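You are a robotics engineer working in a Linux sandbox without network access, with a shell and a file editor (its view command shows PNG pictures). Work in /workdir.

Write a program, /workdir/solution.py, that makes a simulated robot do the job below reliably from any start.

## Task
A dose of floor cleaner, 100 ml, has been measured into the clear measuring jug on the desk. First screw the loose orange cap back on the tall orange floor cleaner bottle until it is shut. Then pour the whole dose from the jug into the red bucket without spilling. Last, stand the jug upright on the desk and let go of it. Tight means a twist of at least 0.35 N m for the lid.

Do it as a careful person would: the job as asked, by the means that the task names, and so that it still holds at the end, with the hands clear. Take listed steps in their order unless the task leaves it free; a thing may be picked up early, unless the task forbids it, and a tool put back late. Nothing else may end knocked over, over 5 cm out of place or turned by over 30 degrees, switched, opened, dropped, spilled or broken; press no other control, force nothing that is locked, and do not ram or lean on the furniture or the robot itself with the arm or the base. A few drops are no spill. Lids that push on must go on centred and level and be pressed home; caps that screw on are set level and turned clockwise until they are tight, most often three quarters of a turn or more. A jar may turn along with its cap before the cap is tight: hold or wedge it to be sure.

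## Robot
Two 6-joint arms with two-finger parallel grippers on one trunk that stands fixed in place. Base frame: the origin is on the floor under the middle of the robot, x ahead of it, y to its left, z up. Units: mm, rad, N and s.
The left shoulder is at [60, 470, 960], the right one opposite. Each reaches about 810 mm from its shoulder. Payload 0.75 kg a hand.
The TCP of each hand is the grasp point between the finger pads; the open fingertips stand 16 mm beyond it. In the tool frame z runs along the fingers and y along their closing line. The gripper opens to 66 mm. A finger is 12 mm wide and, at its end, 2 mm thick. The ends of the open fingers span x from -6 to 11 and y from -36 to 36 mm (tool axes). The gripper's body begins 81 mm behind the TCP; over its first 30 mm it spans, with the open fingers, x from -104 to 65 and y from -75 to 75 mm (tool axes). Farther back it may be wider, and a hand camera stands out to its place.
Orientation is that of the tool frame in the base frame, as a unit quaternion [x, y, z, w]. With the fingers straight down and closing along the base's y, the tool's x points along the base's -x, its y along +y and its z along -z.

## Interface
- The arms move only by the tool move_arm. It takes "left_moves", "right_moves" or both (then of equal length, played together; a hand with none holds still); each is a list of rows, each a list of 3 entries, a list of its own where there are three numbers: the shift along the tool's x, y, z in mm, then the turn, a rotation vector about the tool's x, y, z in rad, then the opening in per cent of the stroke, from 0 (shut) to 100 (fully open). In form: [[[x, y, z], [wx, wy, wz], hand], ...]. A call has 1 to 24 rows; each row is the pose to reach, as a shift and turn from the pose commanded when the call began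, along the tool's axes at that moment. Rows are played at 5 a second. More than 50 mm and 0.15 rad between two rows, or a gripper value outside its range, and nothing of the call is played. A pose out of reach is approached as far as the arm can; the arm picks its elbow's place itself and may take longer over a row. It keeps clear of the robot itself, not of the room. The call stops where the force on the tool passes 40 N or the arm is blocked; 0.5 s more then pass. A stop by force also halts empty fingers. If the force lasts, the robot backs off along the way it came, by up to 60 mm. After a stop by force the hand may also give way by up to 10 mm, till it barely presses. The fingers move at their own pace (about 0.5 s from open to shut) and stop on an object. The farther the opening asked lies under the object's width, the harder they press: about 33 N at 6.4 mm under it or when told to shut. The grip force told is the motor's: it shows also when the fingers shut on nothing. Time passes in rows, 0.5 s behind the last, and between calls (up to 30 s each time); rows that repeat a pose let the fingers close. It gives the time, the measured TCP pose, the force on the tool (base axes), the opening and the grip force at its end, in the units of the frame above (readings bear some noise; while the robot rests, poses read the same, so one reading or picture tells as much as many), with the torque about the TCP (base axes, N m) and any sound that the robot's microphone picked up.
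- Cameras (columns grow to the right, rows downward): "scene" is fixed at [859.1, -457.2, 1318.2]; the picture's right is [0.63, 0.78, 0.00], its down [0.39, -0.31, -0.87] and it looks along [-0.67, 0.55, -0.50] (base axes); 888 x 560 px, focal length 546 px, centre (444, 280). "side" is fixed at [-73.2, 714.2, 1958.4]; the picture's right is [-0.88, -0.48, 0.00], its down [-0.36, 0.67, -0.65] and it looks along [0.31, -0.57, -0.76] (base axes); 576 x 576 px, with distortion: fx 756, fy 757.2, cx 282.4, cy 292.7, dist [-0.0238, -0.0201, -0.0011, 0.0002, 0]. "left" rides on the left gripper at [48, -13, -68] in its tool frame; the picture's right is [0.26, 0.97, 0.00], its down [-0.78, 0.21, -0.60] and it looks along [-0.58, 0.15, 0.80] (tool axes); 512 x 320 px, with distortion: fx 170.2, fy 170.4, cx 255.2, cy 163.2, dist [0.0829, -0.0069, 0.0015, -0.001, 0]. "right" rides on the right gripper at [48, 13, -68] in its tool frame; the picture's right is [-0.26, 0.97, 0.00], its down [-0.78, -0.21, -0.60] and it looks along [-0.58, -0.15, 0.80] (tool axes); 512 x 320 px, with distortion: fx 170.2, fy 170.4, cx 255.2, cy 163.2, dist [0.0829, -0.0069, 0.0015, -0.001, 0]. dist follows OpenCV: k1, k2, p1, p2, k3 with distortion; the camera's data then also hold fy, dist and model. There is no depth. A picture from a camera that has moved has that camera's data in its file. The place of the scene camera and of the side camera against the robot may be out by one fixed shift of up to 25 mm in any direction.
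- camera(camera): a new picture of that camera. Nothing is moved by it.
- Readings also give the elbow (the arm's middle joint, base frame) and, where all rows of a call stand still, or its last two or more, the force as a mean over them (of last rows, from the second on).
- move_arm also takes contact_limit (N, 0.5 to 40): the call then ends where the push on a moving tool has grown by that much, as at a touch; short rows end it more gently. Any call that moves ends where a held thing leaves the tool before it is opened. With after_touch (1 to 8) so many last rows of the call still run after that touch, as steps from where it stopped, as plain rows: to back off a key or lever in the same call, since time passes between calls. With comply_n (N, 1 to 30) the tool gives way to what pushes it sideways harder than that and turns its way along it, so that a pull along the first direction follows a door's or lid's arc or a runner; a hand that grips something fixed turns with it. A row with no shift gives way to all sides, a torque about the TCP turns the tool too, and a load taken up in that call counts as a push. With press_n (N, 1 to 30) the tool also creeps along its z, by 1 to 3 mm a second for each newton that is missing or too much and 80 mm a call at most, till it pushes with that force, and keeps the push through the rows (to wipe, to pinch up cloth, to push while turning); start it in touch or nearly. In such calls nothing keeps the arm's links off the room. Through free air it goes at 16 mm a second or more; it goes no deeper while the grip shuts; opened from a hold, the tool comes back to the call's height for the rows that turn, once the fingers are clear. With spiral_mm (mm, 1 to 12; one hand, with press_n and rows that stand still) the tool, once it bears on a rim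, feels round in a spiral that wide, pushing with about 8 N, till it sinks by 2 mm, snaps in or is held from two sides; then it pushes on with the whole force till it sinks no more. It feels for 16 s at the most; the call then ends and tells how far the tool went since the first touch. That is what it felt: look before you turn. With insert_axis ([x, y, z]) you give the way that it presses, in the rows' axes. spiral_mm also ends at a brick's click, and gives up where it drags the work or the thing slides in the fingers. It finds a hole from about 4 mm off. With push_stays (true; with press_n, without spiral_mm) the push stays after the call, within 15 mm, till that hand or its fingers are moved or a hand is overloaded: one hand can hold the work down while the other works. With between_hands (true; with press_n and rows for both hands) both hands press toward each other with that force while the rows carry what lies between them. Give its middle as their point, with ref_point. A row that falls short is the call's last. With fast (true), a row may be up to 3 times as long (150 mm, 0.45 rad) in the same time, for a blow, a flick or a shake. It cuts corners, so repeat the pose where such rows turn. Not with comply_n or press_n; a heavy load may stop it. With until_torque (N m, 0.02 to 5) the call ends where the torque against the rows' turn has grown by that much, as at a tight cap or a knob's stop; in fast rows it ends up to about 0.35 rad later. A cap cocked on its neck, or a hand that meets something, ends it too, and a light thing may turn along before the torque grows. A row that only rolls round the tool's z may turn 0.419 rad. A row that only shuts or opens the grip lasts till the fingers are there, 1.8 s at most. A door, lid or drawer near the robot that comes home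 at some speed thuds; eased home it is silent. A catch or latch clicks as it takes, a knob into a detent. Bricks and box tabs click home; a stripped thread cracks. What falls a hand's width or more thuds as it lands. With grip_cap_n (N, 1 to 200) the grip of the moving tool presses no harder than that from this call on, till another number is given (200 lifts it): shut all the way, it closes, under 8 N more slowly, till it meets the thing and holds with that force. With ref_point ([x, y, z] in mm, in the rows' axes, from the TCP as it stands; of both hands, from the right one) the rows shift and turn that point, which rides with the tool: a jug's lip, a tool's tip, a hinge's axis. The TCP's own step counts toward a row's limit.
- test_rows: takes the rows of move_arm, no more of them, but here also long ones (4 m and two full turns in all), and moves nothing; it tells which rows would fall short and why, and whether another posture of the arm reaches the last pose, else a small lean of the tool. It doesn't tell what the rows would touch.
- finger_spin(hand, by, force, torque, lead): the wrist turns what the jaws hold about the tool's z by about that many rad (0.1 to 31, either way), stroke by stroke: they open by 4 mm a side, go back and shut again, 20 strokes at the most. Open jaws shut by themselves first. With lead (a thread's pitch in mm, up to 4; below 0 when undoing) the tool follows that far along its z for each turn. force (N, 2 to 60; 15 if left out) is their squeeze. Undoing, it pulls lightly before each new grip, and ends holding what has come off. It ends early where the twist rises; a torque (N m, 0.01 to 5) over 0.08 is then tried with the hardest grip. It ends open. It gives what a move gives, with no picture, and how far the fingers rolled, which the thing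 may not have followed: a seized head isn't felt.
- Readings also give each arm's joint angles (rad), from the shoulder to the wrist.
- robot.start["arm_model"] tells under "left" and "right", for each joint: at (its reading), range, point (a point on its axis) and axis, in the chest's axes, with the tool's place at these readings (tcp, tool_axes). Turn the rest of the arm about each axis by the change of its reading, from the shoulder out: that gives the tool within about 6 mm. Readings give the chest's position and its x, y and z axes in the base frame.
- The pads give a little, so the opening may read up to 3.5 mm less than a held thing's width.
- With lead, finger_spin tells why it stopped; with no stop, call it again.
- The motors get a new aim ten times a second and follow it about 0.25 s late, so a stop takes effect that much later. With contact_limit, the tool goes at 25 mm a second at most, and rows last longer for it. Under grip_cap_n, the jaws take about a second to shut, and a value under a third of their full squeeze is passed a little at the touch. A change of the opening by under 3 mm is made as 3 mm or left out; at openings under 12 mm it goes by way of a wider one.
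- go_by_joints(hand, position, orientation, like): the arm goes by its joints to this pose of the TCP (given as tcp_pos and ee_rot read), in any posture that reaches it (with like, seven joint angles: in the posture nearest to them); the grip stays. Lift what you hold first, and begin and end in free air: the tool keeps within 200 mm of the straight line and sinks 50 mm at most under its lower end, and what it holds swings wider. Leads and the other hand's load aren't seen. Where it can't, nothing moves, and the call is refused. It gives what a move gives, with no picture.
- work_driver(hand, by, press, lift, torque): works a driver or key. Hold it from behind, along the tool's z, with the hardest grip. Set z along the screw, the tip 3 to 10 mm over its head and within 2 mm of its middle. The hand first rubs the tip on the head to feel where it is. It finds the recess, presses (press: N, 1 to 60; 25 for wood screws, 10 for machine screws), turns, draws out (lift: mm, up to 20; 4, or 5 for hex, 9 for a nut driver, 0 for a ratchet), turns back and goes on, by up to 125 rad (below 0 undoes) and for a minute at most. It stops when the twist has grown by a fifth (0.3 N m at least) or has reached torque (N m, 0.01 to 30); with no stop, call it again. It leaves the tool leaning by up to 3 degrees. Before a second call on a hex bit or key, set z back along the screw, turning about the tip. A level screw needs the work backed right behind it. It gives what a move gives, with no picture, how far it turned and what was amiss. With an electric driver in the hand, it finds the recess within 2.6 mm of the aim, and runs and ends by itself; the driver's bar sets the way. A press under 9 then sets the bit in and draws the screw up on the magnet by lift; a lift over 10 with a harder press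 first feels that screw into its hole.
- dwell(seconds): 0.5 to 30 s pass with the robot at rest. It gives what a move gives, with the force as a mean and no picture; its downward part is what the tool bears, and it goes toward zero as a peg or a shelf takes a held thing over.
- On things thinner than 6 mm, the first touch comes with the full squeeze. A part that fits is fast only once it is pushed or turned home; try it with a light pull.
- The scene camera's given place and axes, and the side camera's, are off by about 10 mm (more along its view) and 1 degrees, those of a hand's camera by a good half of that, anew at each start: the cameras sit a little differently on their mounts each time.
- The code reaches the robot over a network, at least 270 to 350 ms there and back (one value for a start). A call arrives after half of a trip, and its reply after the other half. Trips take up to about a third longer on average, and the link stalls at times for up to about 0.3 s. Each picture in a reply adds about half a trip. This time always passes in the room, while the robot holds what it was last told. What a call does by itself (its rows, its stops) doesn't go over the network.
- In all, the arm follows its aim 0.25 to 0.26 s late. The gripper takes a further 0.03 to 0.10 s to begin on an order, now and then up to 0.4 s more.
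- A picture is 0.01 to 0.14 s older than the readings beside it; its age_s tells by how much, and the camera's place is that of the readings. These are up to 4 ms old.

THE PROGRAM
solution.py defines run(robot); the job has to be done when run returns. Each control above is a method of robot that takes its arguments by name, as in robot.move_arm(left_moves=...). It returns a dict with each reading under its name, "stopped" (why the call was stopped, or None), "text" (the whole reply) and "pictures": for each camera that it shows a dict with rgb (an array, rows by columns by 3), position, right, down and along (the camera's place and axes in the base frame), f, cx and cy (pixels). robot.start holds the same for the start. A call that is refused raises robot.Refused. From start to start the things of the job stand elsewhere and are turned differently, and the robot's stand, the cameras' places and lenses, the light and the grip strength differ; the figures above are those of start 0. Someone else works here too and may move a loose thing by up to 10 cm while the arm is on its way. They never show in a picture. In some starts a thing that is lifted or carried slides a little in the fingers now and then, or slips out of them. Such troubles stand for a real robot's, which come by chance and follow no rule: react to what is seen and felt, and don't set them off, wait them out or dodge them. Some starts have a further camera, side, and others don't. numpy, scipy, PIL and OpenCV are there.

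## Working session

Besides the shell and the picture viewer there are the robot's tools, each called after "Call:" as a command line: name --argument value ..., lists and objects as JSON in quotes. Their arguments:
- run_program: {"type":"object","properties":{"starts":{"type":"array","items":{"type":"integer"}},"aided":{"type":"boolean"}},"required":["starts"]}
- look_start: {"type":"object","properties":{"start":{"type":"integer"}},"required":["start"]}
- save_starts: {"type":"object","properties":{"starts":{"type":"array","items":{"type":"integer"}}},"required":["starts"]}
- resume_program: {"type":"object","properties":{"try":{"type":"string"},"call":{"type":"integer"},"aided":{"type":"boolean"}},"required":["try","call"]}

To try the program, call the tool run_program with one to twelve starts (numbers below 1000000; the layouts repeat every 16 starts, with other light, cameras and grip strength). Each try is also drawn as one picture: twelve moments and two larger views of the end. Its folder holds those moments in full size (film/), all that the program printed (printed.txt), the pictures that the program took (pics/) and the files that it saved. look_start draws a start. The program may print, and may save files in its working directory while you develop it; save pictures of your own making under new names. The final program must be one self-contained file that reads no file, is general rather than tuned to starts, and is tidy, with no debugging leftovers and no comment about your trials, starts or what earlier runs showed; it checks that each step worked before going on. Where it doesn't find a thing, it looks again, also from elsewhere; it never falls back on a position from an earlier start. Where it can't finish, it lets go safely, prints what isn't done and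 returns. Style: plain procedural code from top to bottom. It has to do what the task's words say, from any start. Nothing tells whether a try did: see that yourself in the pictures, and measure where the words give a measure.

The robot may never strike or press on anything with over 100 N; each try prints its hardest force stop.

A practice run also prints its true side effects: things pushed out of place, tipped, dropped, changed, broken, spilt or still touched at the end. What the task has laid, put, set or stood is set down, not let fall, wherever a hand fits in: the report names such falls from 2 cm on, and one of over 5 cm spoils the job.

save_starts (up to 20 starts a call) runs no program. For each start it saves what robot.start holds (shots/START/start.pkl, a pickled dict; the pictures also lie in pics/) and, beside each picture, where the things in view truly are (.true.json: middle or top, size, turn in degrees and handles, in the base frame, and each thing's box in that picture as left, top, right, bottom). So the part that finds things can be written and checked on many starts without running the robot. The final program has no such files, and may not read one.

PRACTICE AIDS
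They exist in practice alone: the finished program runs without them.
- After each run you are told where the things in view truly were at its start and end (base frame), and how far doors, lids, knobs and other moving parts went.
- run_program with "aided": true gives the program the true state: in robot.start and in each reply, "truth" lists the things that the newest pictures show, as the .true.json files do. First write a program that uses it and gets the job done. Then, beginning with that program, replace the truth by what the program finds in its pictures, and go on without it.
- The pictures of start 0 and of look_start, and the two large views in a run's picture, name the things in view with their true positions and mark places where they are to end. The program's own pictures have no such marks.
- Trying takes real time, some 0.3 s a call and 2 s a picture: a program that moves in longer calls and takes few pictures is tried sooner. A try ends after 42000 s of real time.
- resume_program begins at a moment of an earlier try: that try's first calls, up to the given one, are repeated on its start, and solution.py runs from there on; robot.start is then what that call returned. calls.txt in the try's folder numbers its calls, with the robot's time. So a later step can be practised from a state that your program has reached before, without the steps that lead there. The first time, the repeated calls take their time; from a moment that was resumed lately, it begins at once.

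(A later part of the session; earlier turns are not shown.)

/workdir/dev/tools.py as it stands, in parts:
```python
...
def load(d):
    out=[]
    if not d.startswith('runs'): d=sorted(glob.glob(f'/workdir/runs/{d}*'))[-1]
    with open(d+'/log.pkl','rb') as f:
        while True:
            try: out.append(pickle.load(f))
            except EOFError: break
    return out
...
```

```bash
cd /workdir && cat > dev/feelshow.py <<'E'
import pickle,glob,numpy as np
np.set_printoptions(linewidth=200,precision=1,suppress=True)
for f in sorted(glob.glob('dev/feels/*.pkl')):
    c=pickle.load(open(f,'rb')); A=c['A']
    lag=A[:,2:8]*1e3; up=c['up']*1e3; dn=c['down']*1e3
    print(f[10:-4].ljust(18),c['name'].ljust(6),c['caller'][:8].ljust(8),'n%2d'%len(A),'z-low %5.1f'%(A[-1,0]-c['lowest']),'Fz %5.1f %5.1f'%(A[0,1],A[-1,1]),'lag1 %5.1f -> %5.1f up %5.1f dn %5.1f'%(lag[0,1],lag[-1,1],up[1],dn[1]),'| lag2 %5.1f -> %5.1f up %5.1f dn %5.1f'%(lag[0,2],lag[-1,2],up[2],dn[2]),' q1 %.2f q2 %.2f'%(A[-1,9],A[-1,10]))
E
python3 dev/feelshow.py | sort -k2,2 -k3,3 -s
```

```text
036_start2_046     bottle set_down n10 z-low  12.5 Fz   1.8  11.2 lag1   7.6 ->   6.6 up   7.6 dn -40.2 | lag2  -3.4 ->  12.5 up  -3.4 dn -20.4  q1 0.58 q2 1.06
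036_start6_104     bottle set_down n14 z-low  11.9 Fz   2.1  15.6 lag1  -7.7 ->  -3.1 up  -7.7 dn -55.7 | lag2   5.8 ->  18.8 up   5.8 dn  -6.1  q1 0.35 q2 1.40
036_start8_044     bottle set_down n16 z-low  13.6 Fz   1.7  -1.2 lag1 -67.3 -> -45.1 up -18.2 dn -67.3 | lag2  11.9 ->   5.3 up  11.9 dn   1.2  q1 0.62 q2 0.97
036_start1_050     cap    hook_cap n12 z-low  12.2 Fz   6.7  13.2 lag1  -5.7 ->   2.2 up  -5.7 dn -42.3 | lag2   1.8 ->  17.4 up   1.8 dn   1.8  q1 0.38 q2 1.35
036_start1_075     cap    hook_cap n16 z-low   8.8 Fz  -2.7  12.1 lag1 -36.9 -> -16.5 up  -6.4 dn -39.9 | lag2   4.4 ->  17.9 up  10.4 dn  -4.6  q1 0.32 q2 1.41
036_start2_107     cap    hook_cap n19 z-low   1.4 Fz   6.5  11.7 lag1   9.0 ->  17.2 up  14.0 dn -21.6 | lag2  14.7 ->  16.0 up  14.7 dn  -5.7  q1 0.53 q2 1.16
036_start2_125     cap    hook_cap n 9 z-low  10.4 Fz   6.7   9.9 lag1  12.4 ->  20.5 up  17.4 dn -18.4 | lag2   4.4 ->  10.3 up   6.8 dn  -8.9  q1 0.47 q2 1.22
036_start6_148     cap    hook_cap n10 z-low  14.9 Fz   6.5  14.1 lag1  -1.2 ->   6.0 up  -1.2 dn -38.6 | lag2  15.7 ->  22.0 up  15.7 dn   1.9  q1 0.28 q2 1.50
036_start6_166     cap    hook_cap n 9 z-low   9.6 Fz   5.7  17.4 lag1  -3.2 ->   3.8 up   0.8 dn -36.1 | lag2  13.6 ->  24.9 up  12.4 dn  -1.5  q1 0.24 q2 1.54
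036_start8_091     cap    hook_cap n 7 z-low  12.8 Fz   5.8   8.9 lag1 -44.7 -> -34.3 up   2.2 dn -44.7 | lag2   7.4 ->   6.9 up   7.4 dn -16.4  q1 0.57 q2 1.04
036_start8_115     cap    hook_cap n15 z-low   9.6 Fz   4.9   8.4 lag1 -42.5 -> -23.4 up  -2.4 dn -42.8 | lag2   6.6 ->  10.8 up   4.0 dn  -5.7  q1 0.51 q2 1.13
036_start1_201     jug    set_down n26 z-low  12.2 Fz   2.3  14.4 lag1  18.1 ->  26.0 up  18.1 dn -28.7 | lag2   5.8 ->  15.2 up   5.8 dn  -4.1  q1 0.54 q2 1.57
036_start1_267     jug    set_down n26 z-low  11.8 Fz   2.6  13.1 lag1  17.8 ->  27.1 up  17.8 dn -24.4 | lag2   5.7 ->   4.6 up   5.7 dn  -7.8  q1 0.55 q2 1.56
036_start1_331     jug    set_down n27 z-low  12.7 Fz   3.6  13.9 lag1  13.7 ->  24.4 up  13.7 dn -29.2 | lag2   7.1 ->  12.1 up   7.1 dn -10.9  q1 0.55 q2 1.55
036_start1_397     jug    set_down n28 z-low  11.8 Fz   3.8  14.7 lag1  16.5 ->  26.6 up  16.5 dn -34.7 | lag2   0.0 ->   0.0 up   0.0 dn  -9.6  q1 0.55 q2 1.57
036_start1_460     jug    set_down n26 z-low  12.2 Fz   4.0  12.2 lag1  14.1 ->  23.1 up  14.1 dn -34.7 | lag2   0.2 ->   4.9 up   0.2 dn  -9.2  q1 0.55 q2 1.56
036_start2_277     jug    set_down n23 z-low  12.3 Fz   2.7  10.6 lag1  -5.3 ->  -0.3 up  -5.3 dn -61.2 | lag2  20.0 ->  24.2 up  20.0 dn  15.6  q1 0.82 q2 1.05
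036_start6_059     jug    set_down n26 z-low  12.5 Fz   3.7  15.0 lag1  -7.9 ->   5.2 up  -7.9 dn -52.6 | lag2   4.7 ->   4.3 up   4.7 dn -11.2  q1 0.60 q2 1.45
036_start6_314     jug    set_down n28 z-low  11.2 Fz   4.1  13.2 lag1  11.0 ->  19.3 up  11.0 dn -32.8 | lag2 -11.6 ->  -5.4 up -11.6 dn -18.5  q1 0.65 q2 1.38
036_start8_273     jug    set_down n30 z-low  12.0 Fz   1.0  13.6 lag1  11.0 ->  26.9 up  11.0 dn -18.3 | lag2   5.6 ->   9.1 up   5.6 dn  -5.3  q1 0.65 q2 1.35
036_start14_051    bottle set_down n20 z-low  12.6 Fz  -0.5   4.2 lag1 -60.5 -> -37.6 up  -9.7 dn -60.5 | lag2   2.0 ->  14.5 up   2.0 dn  -2.8  q1 0.50 q2 1.18
036_start15_041    bottle set_down n13 z-low  12.3 Fz  -2.1  16.4 lag1  -8.2 ->  -3.6 up  -8.2 dn -64.3 | lag2  -2.8 ->  16.9 up  -2.8 dn  -7.3  q1 0.44 q2 1.27
037_start20_042    bottle set_down n13 z-low  13.0 Fz  -3.0  14.0 lag1 -14.8 -> -14.8 up -14.8 dn -73.8 | lag2   9.3 ->  26.2 up   9.3 dn   5.7  q1 0.55 q2 1.12
037_start27_048    bottle set_down n19 z-low  12.4 Fz  -0.4   6.6 lag1 -61.2 -> -37.4 up -15.3 dn -61.2 | lag2  10.0 ->  21.9 up  10.0 dn   2.5  q1 0.54 q2 1.09
037_start30_052    bottle set_down n19 z-low  12.4 Fz  -0.9   5.4 lag1 -61.3 -> -38.0 up -13.9 dn -61.3 | lag2   8.6 ->  12.6 up   8.6 dn   0.6  q1 0.49 q2 1.19
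038_start18_042    bottle set_down n11 z-low  12.2 Fz   1.5   5.4 lag1  -7.7 ->  -5.1 up  -7.7 dn -61.0 | lag2  -1.2 ->   9.9 up  -1.2 dn -15.3  q1 0.36 q2 1.47
038_start22_103    bottle set_down n12 z-low  12.4 Fz  -0.2  16.0 lag1   1.2 ->   7.8 up   1.2 dn -46.6 | lag2  -0.1 ->  14.8 up  -0.1 dn  -6.7  q1 0.30 q2 1.49
038_start26_045    bottle set_down n13 z-low  13.9 Fz   1.4  11.7 lag1 -13.3 ->  -5.0 up -13.3 dn -55.8 | lag2   8.2 ->  15.5 up   8.2 dn  -8.4  q1 0.43 q2 1.32
038_start28_043    bottle set_down n14 z-low  13.4 Fz   2.9   9.0 lag1  -9.8 ->  -5.4 up  -9.8 dn -58.2 | lag2   3.8 ->  16.4 up   3.8 dn  -9.2  q1 0.39 q2 1.48
038_start29_045    bottle set_down n16 z-low  11.0 Fz   1.7  15.9 lag1  -0.7 ->   9.3 up  -0.7 dn -41.7 | lag2   1.9 ->  12.5 up   1.9 dn -11.2  q1 0.23 q2 1.58
038_start36_040    bottle set_down n13 z-low  12.3 Fz   1.0   9.4 lag1  -9.8 ->  -4.6 up  -9.8 dn -60.2 | lag2   1.2 ->  13.6 up   1.2 dn  -7.3  q1 0.39 q2 1.40
038_start41_040    bottle set_down n12 z-low  12.2 Fz   2.3  17.0 lag1   1.9 ->  11.5 up   1.9 dn -31.7 | lag2   1.7 ->  15.4 up   1.7 dn -15.2  q1 0.20 q2 1.63
036_start14_095    cap    hook_cap n 9 z-low  13.9 Fz   7.0  18.5 lag1  -8.8 ->  -5.8 up  -8.8 dn -44.7 | lag2  25.9 ->  36.7 up  25.9 dn  -1.8  q1 0.64 q2 0.93
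036_start14_116    cap    hook_cap n11 z-low   8.7 Fz  -7.1  17.8 lag1 -10.0 -> -10.2 up  -8.8 dn -44.7 | lag2   9.1 ->  34.6 up   8.4 dn   4.1  q1 0.58 q2 0.99
036_start15_086    cap    hook_cap n 8 z-low  14.9 Fz   7.1  14.3 lag1  -2.9 ->   3.6 up  -2.9 dn -38.1 | lag2   8.0 ->  13.6 up   8.0 dn -15.7  q1 0.34 q2 1.41
036_start15_107    cap    hook_cap n11 z-low   8.5 Fz  -0.1  18.2 lag1  -3.8 ->   5.3 up  -1.2 dn -37.6 | lag2   9.8 ->  20.1 up   9.8 dn   4.3  q1 0.29 q2 1.47
037_start17_046    cap    hook_cap n11 z-low  13.6 Fz   5.3  17.6 lag1  -1.9 ->   2.7 up  -1.9 dn -37.2 | lag2  -1.6 ->  18.6 up  -1.6 dn  -8.7  q1 0.38 q2 1.36
037_start17_068    cap    hook_cap n14 z-low   8.8 Fz   3.8   9.3 lag1 -36.6 -> -18.1 up  -1.9 dn -38.6 | lag2   4.5 ->  14.4 up  11.5 dn  -4.4  q1 0.32 q2 1.42
037_start19_046    cap    hook_cap n12 z-low  12.1 Fz   6.9  16.4 lag1  -1.7 ->   0.6 up  -1.7 dn -44.7 | lag2   4.3 ->  17.3 up   4.3 dn  -6.5  q1 0.47 q2 1.21
037_start19_068    cap    hook_cap n13 z-low  10.0 Fz  -0.5  10.5 lag1 -37.4 -> -21.5 up  -1.7 dn -38.4 | lag2   2.6 ->  14.9 up   6.6 dn -12.0  q1 0.42 q2 1.27
037_start20_084    cap    hook_cap n 9 z-low  14.4 Fz   5.6  12.8 lag1  -1.1 ->   4.5 up  -1.1 dn -45.2 | lag2  11.8 ->  22.1 up  11.8 dn  -2.0  q1 0.46 q2 1.29
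037_start20_102    cap    hook_cap n 7 z-low   9.9 Fz  -4.2  11.0 lag1  -0.2 ->   3.1 up   4.9 dn -41.7 | lag2  -4.8 ->  14.3 up   8.4 dn   1.1  q1 0.40 q2 1.33
037_start21_041    cap    hook_cap n 9 z-low  13.8 Fz   7.3   9.6 lag1   1.0 ->   2.8 up   1.0 dn -41.6 | lag2   6.7 ->  17.8 up   6.7 dn   1.1  q1 0.43 q2 1.28
037_start21_069    cap    hook_cap n16 z-low   8.4 Fz  -5.5  19.1 lag1  -3.5 ->   4.8 up  -6.2 dn -34.4 | lag2  -9.9 ->  20.7 up   6.3 dn  -5.4  q1 0.38 q2 1.33
037_start23_041    cap    hook_cap n11 z-low  10.0 Fz   6.1  17.3 lag1  -7.6 ->   1.0 up  -7.6 dn -45.4 | lag2   9.1 ->  10.8 up   9.1 dn  -0.2  q1 0.63 q2 0.96
037_start23_061    cap    hook_cap n11 z-low  11.1 Fz  -6.1  12.0 lag1  -8.8 ->  -6.4 up -11.0 dn -42.8 | lag2  -1.0 ->  19.4 up  10.8 dn  -0.1  q1 0.58 q2 1.01
037_start27_100    cap    hook_cap n14 z-low  13.1 Fz   5.2   7.3 lag1 -44.5 -> -29.4 up  -7.3 dn -47.5 | lag2  16.1 ->  23.4 up  16.1 dn   4.1  q1 0.44 q2 1.25
037_start27_121    cap    hook_cap n13 z-low   8.5 Fz  -6.2  18.6 lag1  -5.5 ->  -0.2 up  -2.8 dn -40.8 | lag2   4.8 ->  32.5 up  16.1 dn   6.6  q1 0.41 q2 1.28
037_start30_094    cap    hook_cap n 7 z-low  17.1 Fz   5.4   8.4 lag1 -44.9 -> -34.3 up -13.1 dn -44.9 | lag2  15.0 ->  17.7 up  15.0 dn  15.0  q1 0.62 q2 0.94
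037_start30_116    cap    hook_cap n13 z-low   7.8 Fz   6.3  10.4 lag1 -39.5 -> -27.6 up  -8.1 dn -41.5 | lag2  12.4 ->  17.5 up  15.6 dn   7.2  q1 0.57 q2 1.02
038_start17_047    cap    hook_cap n11 z-low  12.1 Fz   6.7  17.2 lag1  -3.6 ->   2.7 up  -3.6 dn -39.7 | lag2   8.3 ->  13.9 up   8.3 dn  -6.5  q1 0.39 q2 1.35
038_start17_071    cap    hook_cap n13 z-low   9.2 Fz  -1.4  10.7 lag1 -34.8 -> -17.4 up  -4.3 dn -34.8 | lag2   8.0 ->  15.4 up   6.1 dn -10.2  q1 0.32 q2 1.41
038_start18_084    cap    hook_cap n 8 z-low  18.8 Fz   6.4  10.9 lag1   1.9 ->   6.0 up   1.9 dn -40.6 | lag2   4.5 ->  16.9 up   4.5 dn  -1.0  q1 0.49 q2 1.24
038_start18_106    cap    hook_cap n11 z-low   9.8 Fz  -4.8   6.4 lag1 -37.9 -> -23.2 up  -8.5 dn -37.9 | lag2   4.3 ->  11.4 up   8.3 dn  -3.5  q1 0.43 q2 1.29
038_start22_144    cap    hook_cap n11 z-low  13.3 Fz   7.5  19.4 lag1   6.9 ->  13.9 up   6.9 dn -26.2 | lag2   6.3 ->  17.7 up   6.3 dn  -8.7  q1 0.40 q2 1.30
038_start22_165    cap    hook_cap n10 z-low   8.2 Fz   2.8  20.6 lag1   7.9 ->  20.2 up  11.9 dn -27.0 | lag2   5.8 ->  13.5 up   5.8 dn  -6.4  q1 0.35 q2 1.36
038_start26_093    cap    hook_cap n13 z-low  10.2 Fz   5.8  16.5 lag1  -6.9 ->  -1.1 up  -6.9 dn -40.9 | lag2  14.2 ->  20.8 up  14.2 dn   2.9  q1 0.50 q2 1.17
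038_start26_115    cap    hook_cap n12 z-low  11.3 Fz  -4.7  14.7 lag1  -4.1 ->  -0.6 up  -3.5 dn -40.0 | lag2   1.8 ->  26.3 up  11.1 dn   0.4  q1 0.46 q2 1.21
038_start28_087    cap    hook_cap n 9 z-low  11.8 Fz   7.0  18.5 lag1  -2.7 ->   7.9 up  -2.7 dn -46.4 | lag2   8.6 ->   9.3 up   8.6 dn  -7.4  q1 0.63 q2 0.95
038_start28_109    cap    hook_cap n11 z-low  11.0 Fz   2.4  10.5 lag1 -36.1 -> -17.4 up  -2.5 dn -39.1 | lag2  -0.6 ->   4.1 up  11.4 dn  -1.6  q1 0.56 q2 1.03
038_start29_090    cap    hook_cap n13 z-low   8.5 Fz   6.0  19.7 lag1   9.3 ->  18.0 up   9.3 dn -25.9 | lag2   8.0 ->  10.9 up   8.0 dn  -9.4  q1 0.30 q2 1.46
038_start29_113    cap    hook_cap n12 z-low   9.7 Fz   2.8  11.5 lag1 -19.8 ->  -1.0 up  19.1 dn -21.8 | lag2  -0.4 ->   6.3 up   2.6 dn -13.6  q1 0.24 q2 1.52
038_start36_082    cap    hook_cap n 9 z-low  14.8 Fz   4.9   8.9 lag1  -5.6 ->  -0.2 up  -5.6 dn -45.7 | lag2  11.3 ->  13.8 up  11.3 dn   0.0  q1 0.47 q2 1.28
038_start36_103    cap    hook_cap n13 z-low  10.3 Fz   3.1   7.5 lag1 -38.7 -> -23.3 up  -5.6 dn -42.7 | lag2   2.7 ->  14.0 up   8.1 dn  -4.8  q1 0.40 q2 1.34
038_start41_084    cap    hook_cap n10 z-low  12.2 Fz   7.2  17.3 lag1  11.0 ->  21.0 up  11.0 dn -17.6 | lag2   4.8 ->  11.8 up   4.8 dn -19.7  q1 0.04 q2 1.89
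038_start41_111    cap    hook_cap n16 z-low   8.7 Fz  -4.4  16.6 lag1  21.0 ->  24.9 up  16.8 dn -14.5 | lag2 -16.1 ->  13.0 up   0.3 dn -19.7  q1 -0.03 q2 1.93
036_start14_280    jug    set_down n29 z-low  11.7 Fz  -2.4  14.6 lag1   8.6 ->  21.8 up   8.6 dn -36.3 | lag2   5.2 ->  17.1 up   5.2 dn  -3.8  q1 0.79 q2 1.11
036_start14_345    jug    set_down n25 z-low  12.1 Fz   3.9  10.5 lag1  17.6 ->  20.3 up  17.6 dn -36.1 | lag2   6.0 ->  13.0 up   6.0 dn  -8.7  q1 0.79 q2 1.10
036_start14_413    jug    set_down n29 z-low  12.1 Fz  -2.1  10.0 lag1   9.4 ->  20.5 up   9.4 dn -35.2 | lag2  -1.5 ->  11.8 up   4.3 dn  -1.5  q1 0.80 q2 1.07
036_start14_474    jug    set_down n21 z-low  22.6 Fz   2.6   6.1 lag1  19.5 ->  26.1 up  19.5 dn -30.7 | lag2  -6.0 ->   2.6 up   2.0 dn  -6.9  q1 0.80 q2 1.03
036_start15_267    jug    set_down n30 z-low  12.1 Fz  -1.7  15.1 lag1  -0.0 ->  20.2 up  -0.0 dn -41.2 | lag2   1.8 ->   1.3 up   1.8 dn  -9.9  q1 0.67 q2 1.33
037_start17_217    jug    set_down n27 z-low  14.8 Fz   4.4  16.1 lag1  14.5 ->  32.4 up  14.5 dn -19.3 | lag2  12.4 ->   9.2 up  12.4 dn  -2.9  q1 0.53 q2 1.59
037_start19_220    jug    set_down n29 z-low  12.8 Fz   3.8  14.1 lag1  15.4 ->  17.8 up  15.4 dn -15.4 | lag2  12.6 ->  28.0 up  12.6 dn  -6.3  q1 0.82 q2 1.06
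037_start20_252    jug    set_down n28 z-low  11.8 Fz   3.6  14.8 lag1  10.2 ->  27.5 up  10.2 dn -23.5 | lag2  17.6 ->   7.8 up  17.6 dn  -5.2  q1 0.73 q2 1.22
037_start21_212    jug    set_down n17 z-low  30.6 Fz   4.5   9.5 lag1  19.3 ->  28.9 up  19.3 dn -17.9 | lag2  -7.9 ->   6.0 up  -7.9 dn  -9.2  q1 0.72 q2 1.20
037_start23_226    jug    set_down n28 z-low  11.6 Fz   4.1  11.7 lag1   4.6 ->  19.8 up   4.6 dn -33.8 | lag2  33.5 ->  26.8 up  33.5 dn  18.2  q1 0.60 q2 1.46
037_start27_279    jug    set_down n27 z-low  11.5 Fz   4.2  11.8 lag1  -0.5 ->  14.0 up  -0.5 dn -48.5 | lag2  15.9 ->   9.1 up  15.9 dn   3.1  q1 0.75 q2 1.19
037_start30_276    jug    set_down n30 z-low  11.6 Fz   3.3  14.4 lag1  12.9 ->  22.5 up  12.9 dn -13.4 | lag2  19.4 ->  26.3 up  19.4 dn   6.2  q1 0.78 q2 1.10
038_start17_230    jug    set_down n25 z-low  25.3 Fz  -0.3  17.9 lag1  17.3 ->  43.1 up  17.3 dn -17.9 | lag2  -3.4 ->  12.2 up   0.3 dn  -3.4  q1 0.52 q2 1.57
038_start18_251    jug    set_down n21 z-low  20.6 Fz   2.5  10.0 lag1  10.7 ->  17.7 up  10.7 dn  -9.6 | lag2  19.6 ->  23.3 up  19.6 dn  -1.0  q1 0.82 q2 1.02
038_start22_061    jug    set_down n28 z-low  12.5 Fz  -0.4  14.5 lag1 -10.2 ->   2.1 up -10.2 dn -55.5 | lag2   3.4 ->   9.7 up   3.4 dn  -7.7  q1 0.60 q2 1.45
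038_start22_311    jug    set_down n26 z-low  13.1 Fz   1.9  12.3 lag1   5.0 ->  15.4 up   5.0 dn -21.1 | lag2  -8.3 ->   1.8 up  -8.3 dn  -9.7  q1 0.67 q2 1.33
038_start26_269    jug    set_down n28 z-low  11.6 Fz   1.8  14.7 lag1   1.5 ->  12.4 up   1.5 dn -37.4 | lag2   7.1 ->  13.8 up   7.1 dn  -9.7  q1 0.80 q2 1.06
038_start28_271    jug    set_down n29 z-low  11.7 Fz   3.4  13.5 lag1   6.3 ->  14.2 up   6.3 dn -33.6 | lag2  -1.4 ->  12.9 up  -1.4 dn  -3.8  q1 0.75 q2 1.18
038_start29_280    jug    set_down n26 z-low  12.9 Fz   4.7  12.3 lag1   4.6 ->  14.5 up   4.6 dn -44.5 | lag2  10.2 ->  14.3 up  10.2 dn  -0.9  q1 0.69 q2 1.31
038_start36_259    jug    set_down n28 z-low  12.8 Fz   4.1  15.3 lag1  16.6 ->  23.9 up  16.6 dn -14.5 | lag2  13.8 ->  18.2 up  13.8 dn  -6.7  q1 0.74 q2 1.17
038_start41_247    jug    set_down n11 z-low  43.1 Fz  -0.1   1.1 lag1 -35.5 -> -19.4 up   1.7 dn -36.5 | lag2  19.7 ->  19.5 up  19.7 dn  -7.5  q1 0.78 q2 1.01
```

```bash
cd /workdir && cat src/d_kin.py src/e_plan.py; cat dev/sub.py; sed -n 1,80p dev/env.py
```

```text
# ---------------------------------------------------------------- the arms' geometry

SIDE = {'right': 1, 'left': -1}
UPPER_ARM, FOREARM, HAND, CRANK = 305.9, 300.0, 199.7, 0.196
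LOWEST = np.array([-3.054, -1.815, CRANK, -3.054, 0.15, -3.054])
HIGHEST = np.array([3.054, 1.221, 3.106, 3.054, 2.199, 3.054])
BENT = np.array([0, 0, 0.3, 0, 0, 0])  # a straighter elbow cannot be steered finely


def shoulder(hand):
    return np.array([60.0, -470.0 * SIDE[hand], 960.0])


def links(hand, q):
    """Elbow, wrist and tool axes for one or many sets of six joint angles."""
    q0, q1, q2, q3, q4, q5 = (q * [SIDE[hand], 1, 1, SIDE[hand], 1, SIDE[hand]]).T
    elbow = shoulder(hand) + UPPER_ARM * (rot_z(q0) @ rot_y(q1 + CRANK))[..., 2]
    forearm = rot_z(q0) @ rot_y(q1 + q2)
    return elbow, elbow + FOREARM * forearm[..., 2], forearm @ rot_z(q3) @ rot_y(q4) @ rot_z(q5)


def forward(hand, q):
    _, wrist, R = links(hand, q)
    return wrist + HAND * R[..., 2], R


def inverse(hand, poses):
    """Joint angles for a row of poses, with the elbow up and the wrist bent down. Too far gives an overstretched elbow."""
    p, R = np.array([pose[0] for pose in poses], float), np.array([pose[1] for pose in poses])
    d = p - HAND * R[..., 2] - shoulder(hand)
    cosine = ((d ** 2).sum(1) - UPPER_ARM ** 2 - FOREARM ** 2) / (2 * UPPER_ARM * FOREARM)
    bend = np.where(cosine < 1, np.arccos(np.clip(cosine, -1, 1)), 1 - cosine)
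    q0 = heading(d)
    q1 = np.arctan2(np.hypot(d[:, 0], d[:, 1]), d[:, 2]) - CRANK
    q1 -= np.arctan2(FOREARM * np.sin(bend), UPPER_ARM + FOREARM * np.cos(bend))
    M = (rot_z(q0) @ rot_y(q1 + bend + CRANK)).transpose(0, 2, 1) @ R
    q3, q4, q5 = heading(M[:, :, 2]), np.arccos(np.clip(M[:, 2, 2], -1, 1)), heading(M[:, 2] * [-1, 1, 1])
    return np.column_stack([SIDE[hand] * q0, q1, bend + CRANK, SIDE[hand] * q3, q4, SIDE[hand] * q5])


def hand_down(yaw, lean=0.0):
    """Tool axes with the fingers down and leaning toward the heading yaw; the camera is on the other side."""
    return rot_z(yaw) @ rot_y(np.pi - lean)


def line(poses, step=20.0, turn=0.1):
    """Poses at short steps along straight lines through the given ones."""
    out = [poses[0]]
    for (p0, R0), (p1, R1) in zip(poses, poses[1:]):
        w = rot_vector(R0.T @ R1)
        n = int(np.ceil(max(np.linalg.norm(p1 - p0) / step, np.linalg.norm(w) / turn, 1)))
        shares = np.arange(1, n + 1)[:, None] / n
        out += zip(p0 + (p1 - p0) * shares, R0 @ rot(w * shares))
    return out


def joint_line(postures, turn=0.1):
    """Joint angles at short steps along straight lines through the given ones."""
    out = [postures[0]]
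    for a, b in zip(postures, postures[1:]):
        n = int(np.linalg.norm((b - a) * [1.6, 1.6, 1.4, 1, 1, 1]) / turn) + 1
        out += list(np.linspace(a, b, n + 1)[1:])
    return np.array(out)


def hand_balls(width):
    """Balls (x, y, z, radius in tool axes) that cover the gripper; the first FINGER_BALLS are its fingers."""
    h = width / 2
    fingers = [(4, h + 2, 8, 6), (3, h + 6, -10, 13), (12, h + 12, -32, 15), (-8, h + 12, -32, 15)]
    body = [(14, h + 15, -57, 18), (-14, h + 15, -57, 18), (0, 57, -90, 23), (0, 22, -92, 26), (52, 10, -80, 18)]
    pairs = [(x, s * y, z, r) for x, y, z, r in fingers + body for s in (-1, 1)]
    return np.array(pairs + [(-88, 0, -118, 31), (-48, 0, -125, 23), (0, 0, -125, 38), (0, 0, -165, 36)], float)


FINGER_BALLS = 8


def place_balls(hand, path, balls):
    """Centres (pose, ball, xyz) and radii of the tool's balls and of the forearm along a joint path."""
    elbow, wrist, R = links(hand, np.atleast_2d(path))
    on_tool = wrist[:, None] + (balls[:, :3] + HAND * UP) @ R.transpose(0, 2, 1)
    on_forearm = wrist[:, None] + (elbow - wrist)[:, None] * np.linspace(0, 1, 8)[:, None]
    return np.concatenate([on_tool, on_forearm], 1), np.r_[balls[:, 3], np.full(8, 38.0)]


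def joint_room(path):
    """How far a joint path keeps from the joints' ends and the wrist from the shoulder's axis; negative if it jumps."""
    ends = np.minimum(path - LOWEST - BENT, HIGHEST - path)
    outward = np.sin(path[:, 1] + CRANK) + np.sin(path[:, 1] + path[:, 2])
    return min(ends.min(), outward.min() - 0.25, 0.8 - np.abs(np.diff(path, axis=0)).max(initial=0))


def stretch(path):
    """How far the elbow straightens into the range where its friction reads as a large force."""
    return max(0.0, 1.2 - path[:, 2].min())


def within_reach(hand, pose, bias=0.0, margin=0.0):
    """The pose, with the tool tipped outward as little as it takes for the arm to get there."""
    p, R = pose
    axis = np.cross(R[:, 2], toward(heading(p - shoulder(hand))))
    for angle in np.arange(0, 0.5, 0.01):
        if joint_room(inverse(hand, [(p, rot(angle * axis) @ R)]) - bias) > margin:
            return p, rot(angle * axis) @ R
    raise Failed('a pose is out of reach')


# ---------------------------------------------------------------- planning

PLATFORM_FRONT, PLATFORM_TOP, BACKGROUND_TOP = 180.0, 833.0, 960.0
POSTS = dict(bucket=[(0, (0, 205, 225, BUCKET_HEIGHT), (99, 118, 142, 138))],
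             bottle=[(0, (165, 212, 255), (31, 21, 20)), (-19, (165, 200), (31, 12)), (19, (165, 200), (31, 12))],
             jug=[(0, (0, JUG_HEIGHT), (49, 61)), (58, (0, JUG_HEIGHT), (0, 14)), (-70, (135,), (12,)), (-90, (133,), (12,))],
             cap=[(0, (CAP_HEIGHT,), (20,))])
POSTS['shut'] = POSTS['bottle']
OPEN, JUG_OPENING, STROKE, TWIST = 66.0, 34.0, 2.4, 0.55
# Each stage of the pour: the jug's tilt and heading in degrees, and how far its lip is short of and above the bucket's middle.
POUR = ((35, 65, 115, 68), (55, 85, 60, 82), (70, 100, 35, 60), (90, 105, 20, 34), (120, 105, 20, 34))
# Stages of hooking the cap over the neck: how far its low edge is from the middle of the neck's top and above it, and its tilt.
HOOK = ABOVE, TOUCHING, HOOKED, DRAWN, LEVEL = (28, 8, 0.44), (28, -9.5, 0.44), (28, -5.5, 0.44), (9, -5.5, 0.44), (9, -9, 0.0)
CAP_BORE, MOUTH_VIEWS = 17.0, ((15, 0, 110), (28, 0, 68))
CAP_GRIP, NECK_GRIP, SHOULDER_GRIP, JUG_GRIP, ASKEW = 21.0, 236.0, 199.0, 108.0, 0.5
HOVER = dict(cap=18.0, bottle=18.0, jug=38.0)  # the heights from which things are felt down on to the desk
LEANS, BOTTLE_LEANS = (0.0, 0.2, -0.2, 0.4, -0.4), np.linspace(-0.6, 0.6, 13)
STEPS_BACK = ((0, 0), (0, -25), (-30, -20), (-60, 0), (-50, 50))
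JUG_BALLS = np.array([[*p, 12.0] for r, z in ((37, 12), (43, 72), (49, 133)) for p in ring(r, z, n=10)]
                     + [[60, 0, 135, 12], [-90, 0, 45, 14]])


def corner_gap(beside, above):
    return np.where((beside > 0) & (above > 0), np.hypot(beside, above), np.maximum(beside, above))


def gaps(points, things):
    """The distance of the points from each obstacle. Whatever stands behind the things counts as a wall."""
    x, z = points[..., 0], points[..., 2] - DESK
    back = max((spot[0] + (150 if name == 'bucket' else 110) for name, spot in things.items()), default=500.0)
    found = dict(desk=z, platform=corner_gap(x - PLATFORM_FRONT, z + DESK - PLATFORM_TOP),
                 background=corner_gap(back - x, z + DESK - BACKGROUND_TOP))
    for name, spot in things.items():
        for along, heights, radii in POSTS[name]:
            beside = np.linalg.norm(points[..., :2] - spot[:2] - along * toward(np.nan_to_num(spot[2]))[:2], axis=-1)
            gap = corner_gap(beside - np.interp(z, heights, radii), z - heights[-1])
            found[name] = np.minimum(gap, found.get(name, np.inf))
    return found


def clearance(hand, path, balls, things, other=None, fingers_at=(), skip=(), leaving=False):
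    """The least gap along a joint path, to the things and to the balls of the other arm.

    The fingers may touch what is named in fingers_at, and go right into the jug. A path that is leaving a tight place is
    only asked not to come closer than it starts. Joints near their ends count as a small gap."""
    centres, radii = place_balls(hand, path, balls)
    touching = {name: FINGER_BALLS + 4 * (name == 'jug') for name in fingers_at}
    found = [(gap - radii)[:, touching.get(name, 0):] for name, gap in gaps(centres, things).items() if name not in skip]
    if other is not None:
        apart = cdist(centres.reshape(-1, 3), other[0].reshape(-1, 3)).reshape(-1, len(radii), len(other[0]), len(other[1]))
        found.append(apart.min(2) - radii[:, None] - other[1])
    return min(400 * joint_room(np.atleast_2d(path)), *(gap.min() + leaving * max(0, 15 - gap[0].min()) for gap in found))


def find_route(hand, start, goal, balls, things, other):
    """A joint path from start to goal, with the shoulder raised on the way as far as needed, and its clearance."""
    enough = min(37, clearance(hand, start, balls, things, other, leaving=True), clearance(hand, goal, balls, things, other)) - 2
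    best = -np.inf, None
    for first, last in ((0, 0), (0, 0.25), (0.25, 0), (0.25, 0.25), (0, 0.5), (0.5, 0), (0.5, 0.5), (0.8, 0.8)):
        path = joint_line([start, start - [0, first, 0, 0, 0, 0], goal - [0, last, 0, 0, 0, 0], goal])
        best = max(best, (clearance(hand, path, balls, things, other, leaving=True), path), key=itemgetter(0))
        if best[0] >= enough:
            break
    return best


def straight(hand, *poses):
    """The joint path along straight lines through the poses."""
    return inverse(hand, line(poses, 30, 0.15))


def without(things, name):
    return {other: spot for other, spot in things.items() if other != name}


def backed(pose, distance):
    return pose[0] - distance * pose[1][:, 2], pose[1]


def merit(option):
    """The worth of an option (clearance, cost, plan). A clearance counts up to 30 mm."""
    return min(option[0], 30) - option[1] - 100 * (option[0] < 5)


def best_of(options):
    return max(options, key=merit, default=(-np.inf, 0, None))


def shifted(pose, spot, shift, lift=0.0):
    """The pose of a hand after it has lifted the thing at spot and moved it by shift = (x, y, turn)."""
    turn = rot_z(shift[2])
    return at_height(spot + shift, lift) + turn @ (pose[0] - at_height(spot, 0)), turn @ pose[1]


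def plan_pinch(things, name, height, leans, shift=np.zeros(3)):
    """How the right hand takes a thing from above at this height and shifts it."""
    p, options = at_height(things[name], DESK + height), []
    outward = heading(p - shoulder('right'))
    for lean, turn in product(leans, np.arange(-11, 12) * np.pi / 12):
        R = hand_down(outward + turn, lean)
        there = shifted((p, R), things[name], shift)
        hover = [shifted((p, R), things[name], share * shift, HOVER[name]) for share in (0, 0.5, 1)]
        path = straight('right', backed((p, R), 70), (p, R), *[*hover, there, backed(there, 70)] * int(shift.any()))
        gap = clearance('right', path, hand_balls(OPEN), things, fingers_at=(name, 'desk'))
        options.append((gap, 40 * abs(lean) + abs(turn) + 80 * stretch(path), R))
    return best_of(options)


def cap_pose(load, R, ahead, neck, out, up, tilt):
    """The hand's pose that has the cap's edge so far ahead of and above the neck's top, and the cap tilted down that way."""
    tip = rot(tilt * np.cross(UP, ahead))
    return neck + out * ahead + up * UP - tip @ (CAP_BORE * ahead + R @ load['p']), tip @ R


def cap_lookout(neck, R, mouth):
    """The hand's pose that has the bottle's mouth at this place in the tool's axes."""
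    return neck + (MOUTH - NECK_TOP) * UP - R @ mouth, R


def plan_seat(things, load):
    """The hand's axes with the cap level, and the way to tilt the cap.

    That way is along the closing line, where the cap cannot tip in the fingers, and square to the arm."""
    neck, options = at_height(things['bottle'], DESK + NECK_TOP), []
    across, level = np.cross(UP, toward(heading(neck - shoulder('right')))), load['R'].T
    for half, skew, sense in product((0, np.pi), (0, 0.2, -0.2, 0.4, -0.4), (1, -1)):
        R = rot_z(heading(across) - heading(level[:, 1]) + half + skew) @ level
        poses = [cap_pose(load, R, sense * across, neck, *way) for way in HOOK]
        path = straight('right', *(cap_lookout(neck, poses[0][1], mouth) for mouth in MOUTH_VIEWS), *poses)
        gap = clearance('right', path, hand_balls(48)[FINGER_BALLS:], things, skip=('bottle',))
        options.append((gap, 25 * abs(skew) + np.ptp(path, axis=0).max() + 12 * stretch(path), (R, sense * across)))
    return best_of(options)


def plan_cap(things):
    """How the right hand takes the cap so that it can also put it on."""
    options = []
    for lean in LEANS:
        gap, cost, R = plan_pinch(things, 'cap', CAP_GRIP, [lean])
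        seat_gap, seat_cost, _ = plan_seat(things, dict(p=-CAP_GRIP * R[2], R=R.T)) if gap > 0 else (gap, 0, None)
        options.append((min(gap, seat_gap), cost + seat_cost, R))
    return best_of(options)


def spare_reach(spot):
    """How much farther the right arm could stretch when it holds the cap on a bottle at this spot."""
    return UPPER_ARM + FOREARM - np.linalg.norm(at_height(spot, DESK + CAP_SEAT + CAP_GRIP + HAND) - shoulder('right'))


def twist_path(spot, middle):
    """The right arm's joint path for a clockwise stroke on the cap, with its last joint passing through middle."""
    p = at_height(spot, DESK + CAP_SEAT + CAP_GRIP)
    q = straight('right', within_reach('right', (p, hand_down(heading(p - shoulder('right')))), margin=0.07))[0]
    return np.array([np.r_[q[:5], middle + roll] for roll in np.linspace(-STROKE / 2, STROKE / 2, 9)])


def hold_pose(spot, hold):
    return at_height(spot, DESK + SHOULDER_GRIP), hand_down(hold['azimuth'], np.pi / 2 - hold['dip']) @ rot_z(hold['roll'])


def plan_hold(things, name='bottle'):
    """How the left hand holds the bottle by its shoulder while the right hand turns the cap.

    The fingers must close across the oval's thin way, or they ride up; the open bottle can still be turned to suit them."""
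    spot, options = things[name], []
    if spare_reach(spot) < -14:
        return best_of([])
    strokes = {middle: twist_path(spot, middle) for middle in (-1.57, -0.8, 0.0, 0.8, 1.57)}
    for azimuth, dip, roll in product(np.radians(np.arange(-100, 41, 10)), (0.0, 0.07, 0.14), (0.0, np.pi)):
        hold = dict(azimuth=azimuth, dip=dip, roll=roll, askew=wrap(2 * (azimuth - spot[2])) / 2)
        path = straight('left', backed(hold_pose(spot, hold), 70), hold_pose(spot, hold))
        gap = clearance('left', path, hand_balls(OPEN), things, fingers_at=(name,))
        for middle in strokes if gap > 0 else ():
            between = clearance('right', strokes[middle], hand_balls(48)[FINGER_BALLS:], things,
                                place_balls('left', path[-1], hand_balls(48)), skip=(name,))
            cost = 10 * dip + 25 * min(abs(hold['askew']), ASKEW if name == 'bottle' else np.inf) ** 2 + abs(middle)
            options.append((min(gap, between), cost, dict(hold, middle=middle)))
    return best_of(options)


def room_after(things, shift):
    """The room that is left for the rest of the job once the bottle is shifted, and the shift with the turn that this takes."""
    moved = dict(things, bottle=things['bottle'] + shift)
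    room, _, hold = plan_hold(moved)
    if room > 0 and (shift.any() or abs(hold['askew']) > ASKEW):
        shift = at_height(shift, hold['askew'])
        moved = dict(things, bottle=things['bottle'] + shift)
        swept = [standing(BOTTLE_RINGS[k][::4], things['bottle'] + share * shift) for k in (1, 3) for share in (0.3, 0.6, 1)]
        room = min(room, *(gap.min() - 4 for name, gap in gaps(np.vstack(swept), things).items() if name not in ('desk', 'bottle')))
    for plan in (plan_cap, plan_jug):
        room = min(room, plan(moved)[0]) if room > 0 else room
    return min(room, spare_reach(moved['bottle']) - 2), shift


def plan_bottle_shift(things):
    """The shortest shift of the bottle that leaves room to pick up the cap, to screw it on with both hands and to take the jug."""
    options, spot = [], things['bottle']
    for length, enough in ((0, 8), (15, 14), (30, 12), (45, 6), (65, 4), (85, 4)):
        for angle in np.linspace(0, 2 * np.pi, min(length // 2 + 1, 24), endpoint=False):
            shift = length * toward(angle)
            if spare_reach(spot + shift) > 2 and (spot + shift)[0] >= min(spot[0], things['cap'][0] + 30):
                room, shift = room_after(things, shift)
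                options.append((room, length / 5, shift))
        if best_of(options)[0] > enough:
            break
    return best_of(options)


def jug_grips():
    """Ways to pinch the jug's wall; on its narrow handle it would swing. Each is the hand's pose in the jug's frame,
    with the heading there of the side to pour over, which is opposite the hand."""
    grips = []
    for pours, side, lean in product(np.radians([46, -46, 68, -68, 90, -90, 112, -112, 132, -132]), (1, -1), (0, 0.2, -0.2, 0.36, -0.36)):
        R = rot_z(pours) @ rot_y(-0.085) @ hand_down(side * np.pi / 2, lean)
        grips.append(dict(p=at_height(-55.5 * toward(pours), JUG_GRIP) - 5 * R[:, 0], R=R, pours=pours, cost=2 * abs(pours) + 20 * abs(lean)))
    return grips


def with_jug(grip):
    """Balls that cover the hand and the jug in it."""
    return np.vstack([hand_balls(2), np.column_stack([(JUG_BALLS[:, :3] - grip['p']) @ grip['R'], JUG_BALLS[:, 3]])])


def jug_poses(grip, stations):
    """Hand poses that take the jug through stations (x, y, z of its foot, heading of its pouring side, tilt)."""
    stations = np.array(stations, float)
    way = np.vstack([stations[:1]] + [np.linspace(a, b, int(np.linalg.norm((b - a) * [1, 1, 1, 250, 300]) / 30) + 2)[1:]
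                                      for a, b in zip(stations, stations[1:])])
    R = rot_z(way[:, 3]) @ rot_y(way[:, 4]) @ rot_z(-grip['pours'])
    return list(zip(way[:, :3] + R @ grip['p'], R @ grip['R']))


def stands_at(spot, grip, height=0.0):
    return [spot[0], spot[1], DESK + height, wrap(spot[2] + grip['pours']), 0.0]


def pour_stations(bucket, grip, outward, swing):
    """The jug tips sideways to the arm's outward heading, and its lip comes in low over the bucket's rim."""
    stations = []
    for tilt, aside, short, above in POUR:
        tilt, azimuth = np.radians(tilt), outward + swing * np.radians(aside)
        lip = at_height(bucket, DESK + BUCKET_HEIGHT + above + 8 * abs(grip['pours'])) - short * toward(azimuth) - 25 * toward(outward)
        stations.append([*(lip - rot_z(azimuth) @ rot_y(tilt) @ [60, 0, JUG_HEIGHT]), azimuth, tilt])
    return stations


def take_pose(spot, grip):
    return jug_poses(grip, [stands_at(spot, grip)])[0]


def plan_pour(things, grip):
    """The stations from the jug's spot to the bucket, and those of the pour."""
    lifted, balls, options = np.array(stands_at(things['jug'], grip, HOVER['jug'])), with_jug(grip), []
    outward = heading(at_height(things['bucket'], 0) - shoulder('left'))
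    for swing, laps in product((1.0, 1.15, -1.0), (-1, 0, 1)):
        pour = pour_stations(things['bucket'], grip, outward + 2 * np.pi * laps, swing)
        turn, pour_poses = pour[0][3] - lifted[3], jug_poses(grip, pour)
        for back, rise, share in product(STEPS_BACK, (140, 200, 260), (0.0, 0.7)) if abs(turn) < 4.2 else ():
            carry = [lifted, lifted + [*back, 72, 0, 0], lifted + [*back, rise, share * turn, 0.3 * share],
                     np.add(pour[0], [0, 0, max(0, rise - 210), 0, 0]), pour[0]]
            path = inverse('left', jug_poses(grip, carry) + pour_poses)
            if joint_room(path) > 0.03:
                cost = abs(turn) + np.hypot(*back) / 25 + share + 30 * max(0, 0.25 - joint_room(path)) + 8 * stretch(path)
                options.append((clearance('left', path, balls, without(things, 'jug'), leaving=True), cost, (carry, pour)))
    return best_of(options)


def jug_takes(things):
    """The grips that the left hand has room to take, best first."""
    options = []
    for grip in jug_grips():
        path = straight('left', backed(take_pose(things['jug'], grip), 110), take_pose(things['jug'], grip))
        options.append((clearance('left', path, hand_balls(JUG_OPENING), things, fingers_at=('jug',)), grip['cost'], grip))
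    return sorted((option for option in options if option[0] > 0), key=merit, reverse=True)


def plan_jug(things):
    """The grip on the jug that the left hand can take and pour with, once the cap is on the bottle."""
    things, options = without(things, 'cap'), []
    for gap, cost, grip in jug_takes(things):
        if merit((gap, cost)) > merit(best_of(options)):
            options.append((min(gap, plan_pour(things, grip)[0]), cost, grip))
    return best_of(options)


def plan_jug_shift(things):
    """A grip with a shift that takes the jug away from the bottle and the cap, but no nearer to the desk's edge."""
    spot, options = things['jug'], []
    for (gap, cost, grip), x, y in product(jug_takes(things)[:12], (0, 20, 40), range(-120, 121, 20)):
        shift, take = np.array([x, y, 0.0]), take_pose(spot, grip)
        there = shifted(take, spot, shift)
        way = straight('left', *(shifted(take, spot, share * shift, HOVER['jug']) for share in (0, 1)), there, backed(there, 75))
        gap = min(gap, clearance('left', way, with_jug(grip), without(things, 'jug'), skip=('desk',), leaving=True) - 4)
        apart = min(np.linalg.norm((spot + shift - things[name])[:2]) for name in ('bottle', 'cap'))
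        options.append((min(gap, 12), cost / 4 - apart / 4, dict(grip, shift=shift)))
    for option in sorted(options, key=merit, reverse=True)[:30]:
        if plan_jug(dict(things, jug=spot + option[2]['shift']))[0] > 6:
            return option
    return best_of([])


def sub(p,*pairs):
    p='/workdir/'+p; s=open(p).read()
    for a,b in zip(pairs[::2],pairs[1::2]):
        assert a in s,(p,a); s=s.replace(a,b)
    open(p,'w').write(s)
def between(p,a,b,new):
    p='/workdir/'+p; s=open(p).read(); i=s.index(a); j=s.index(b,i) if b else len(s); open(p,'w').write(s[:i]+new+s[j:])
import sys; sys.path.insert(0,'/workdir/dev')
from tools import *
import time
for _f in sorted(glob.glob('/workdir/src/*.py')): exec(compile(open(_f).read(),_f,'exec'))
def shot(st):
    S=pickle.load(open(f'/workdir/shots/{st}/start.pkl','rb')); T={}
    for f in glob.glob(f'/workdir/shots/{st}/pics/*.true.json'):
        for t in json.load(open(f))['things']: T[t['name']]=t
    return S,spots_of(T.values())
def spots_of(ts):
    o={}
    for t in ts:
        k={'cleaner bottle':'bottle','measuring jug':'jug','bucket':'bucket','lid':'cap'}.get(t['name'])
        if k:
            o[k]=np.r_[t['centre'][:2],np.radians(t['yaw'])]
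            if k=='jug': o[k][2]+=np.pi; o[k][:2]+=14.7*toward(o[k][2])[:2]
    return o
def overlay(view,fix,spots,s=1,box=None):
    v=placed(view,fix); im=view['image'].astype(np.uint8); off=(0,0)
    if box is not None: im=im[box[1]:box[3],box[0]:box[2]]; off=box[:2]
    im=big(im,s)
    for n,sp in spots.items():
        for pts,nr,c in edge_model(v,n,sp):
            uv=project(v,standing(pts,sp)); draw(im,uv[sample(view['clear'],uv)>.5][::2],s,off=off,dots=True)
    return im

CAPS={0:(320,-230),1:(320,-180),2:(370,-130),3:(320,-180),4:(370,-130),5:(320,-180),6:(270,-230),7:(320,-130),8:(320,-130),9:(270,-230),10:(320,-180),11:(320,-180),12:(370,-180),13:(270,-230),14:(320,-130),15:(320,-180)}
def layout(st):
    T=shot(st)[1]; T['cap']=np.r_[CAPS[st],0.]; return T
class Fake:
    def __init__(s,L): s.start=L[0][2]; s.pic=None
    def camera(s,camera): return s.pic
def replay(run):
    """yields (i, camera name, arm (or right), truth spots) at each camera call, with arms read up to there"""
    L=load(run); rb=Fake(L); A=dict(zip(SIDE,make_arms(rb)))
    for i,(n,kw,o) in enumerate(L):
        if n=='camera':
            rb.pic=o; yield i,kw['camera'],A.get(kw['camera'],A['right']),spots_of(o.get('truth') or [])
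        else:
            for a in A.values(): read(a,o)
def moves(run,a=0,b=None):
    for i,(n,kw,o) in list(enumerate(load(run)))[a:b]:
        if n=='camera': print(i,'cam',kw['camera'])
        else:
            h='left' if 'left_moves' in kw or kw.get('hand')=='left' else 'right'
            print(i,n[:4],h,o[h+'_tcp_pos'],'F',o[h+'_force'],'Tz',o[h+'_wrist_torque'][2],'w',o[h+'_gripper_width'],(o['stopped'] or '')[:40])

class Replayer:
    """a robot that answers with the logged replies, in order"""
    class Refused(Exception): pass
    def __init__(s,run): s.L=load(run); s.start=s.L[0][2]; s.n=0; s.last=s.start
    def __getattr__(s,name):
        def call(**kw):
            s.n+=1
            if s.n<len(s.L) and s.L[s.n][0]=='refused': raise s.Refused(s.L[s.n][2])
            if s.n>=len(s.L) or s.L[s.n][0]!=name: raise StopIteration(f'diverged at {s.n} {name}')
            return s.L[s.n][2]
        return call
def cases(pat='*'):
    for f in sorted(glob.glob(f'/workdir/dev/cases/{pat}.pkl')): yield from pickle.load(open(f,'rb'))
def view_of(c): return dict(make_view(c['pic']),p=c['p'],R=c['R'],clear=c['clear'].astype(np.float32))
def story(run,a=0,b=None,what=('lid','cleaner bottle')):
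    for i,(n,kw,o) in list(enumerate(load(run)))[a:b]:
        if n=='refused': print(i,'refused',o[:80]); continue
        T={t['name']:t for t in o.get('truth') or []}
        s=' '.join('%s %s y%s t%s'%(w.split()[-1][:3],str(np.round(T[w]['centre']).astype(int).tolist()).replace(' ',''),T[w].get('yaw'),T[w].get('tilt')) for w in what if w in T)
        if n=='camera': print(i,'cam',kw['camera'][0],s); continue
        h='left' if 'left_moves' in kw or kw.get('hand')=='left' else 'right'
        print(i,h[0].upper()+str(len(kw.get(h+'_moves',[]))),*[str(np.round(o[h+k]).astype(int).tolist()).replace(' ','') for k in ('_tcp_pos','_force')],'q2 %.2f'%o[h+'_joint angles'][3],'w%.0f'%o[h+'_gripper_width'],'STOP' if o['stopped'] else '',s)
```

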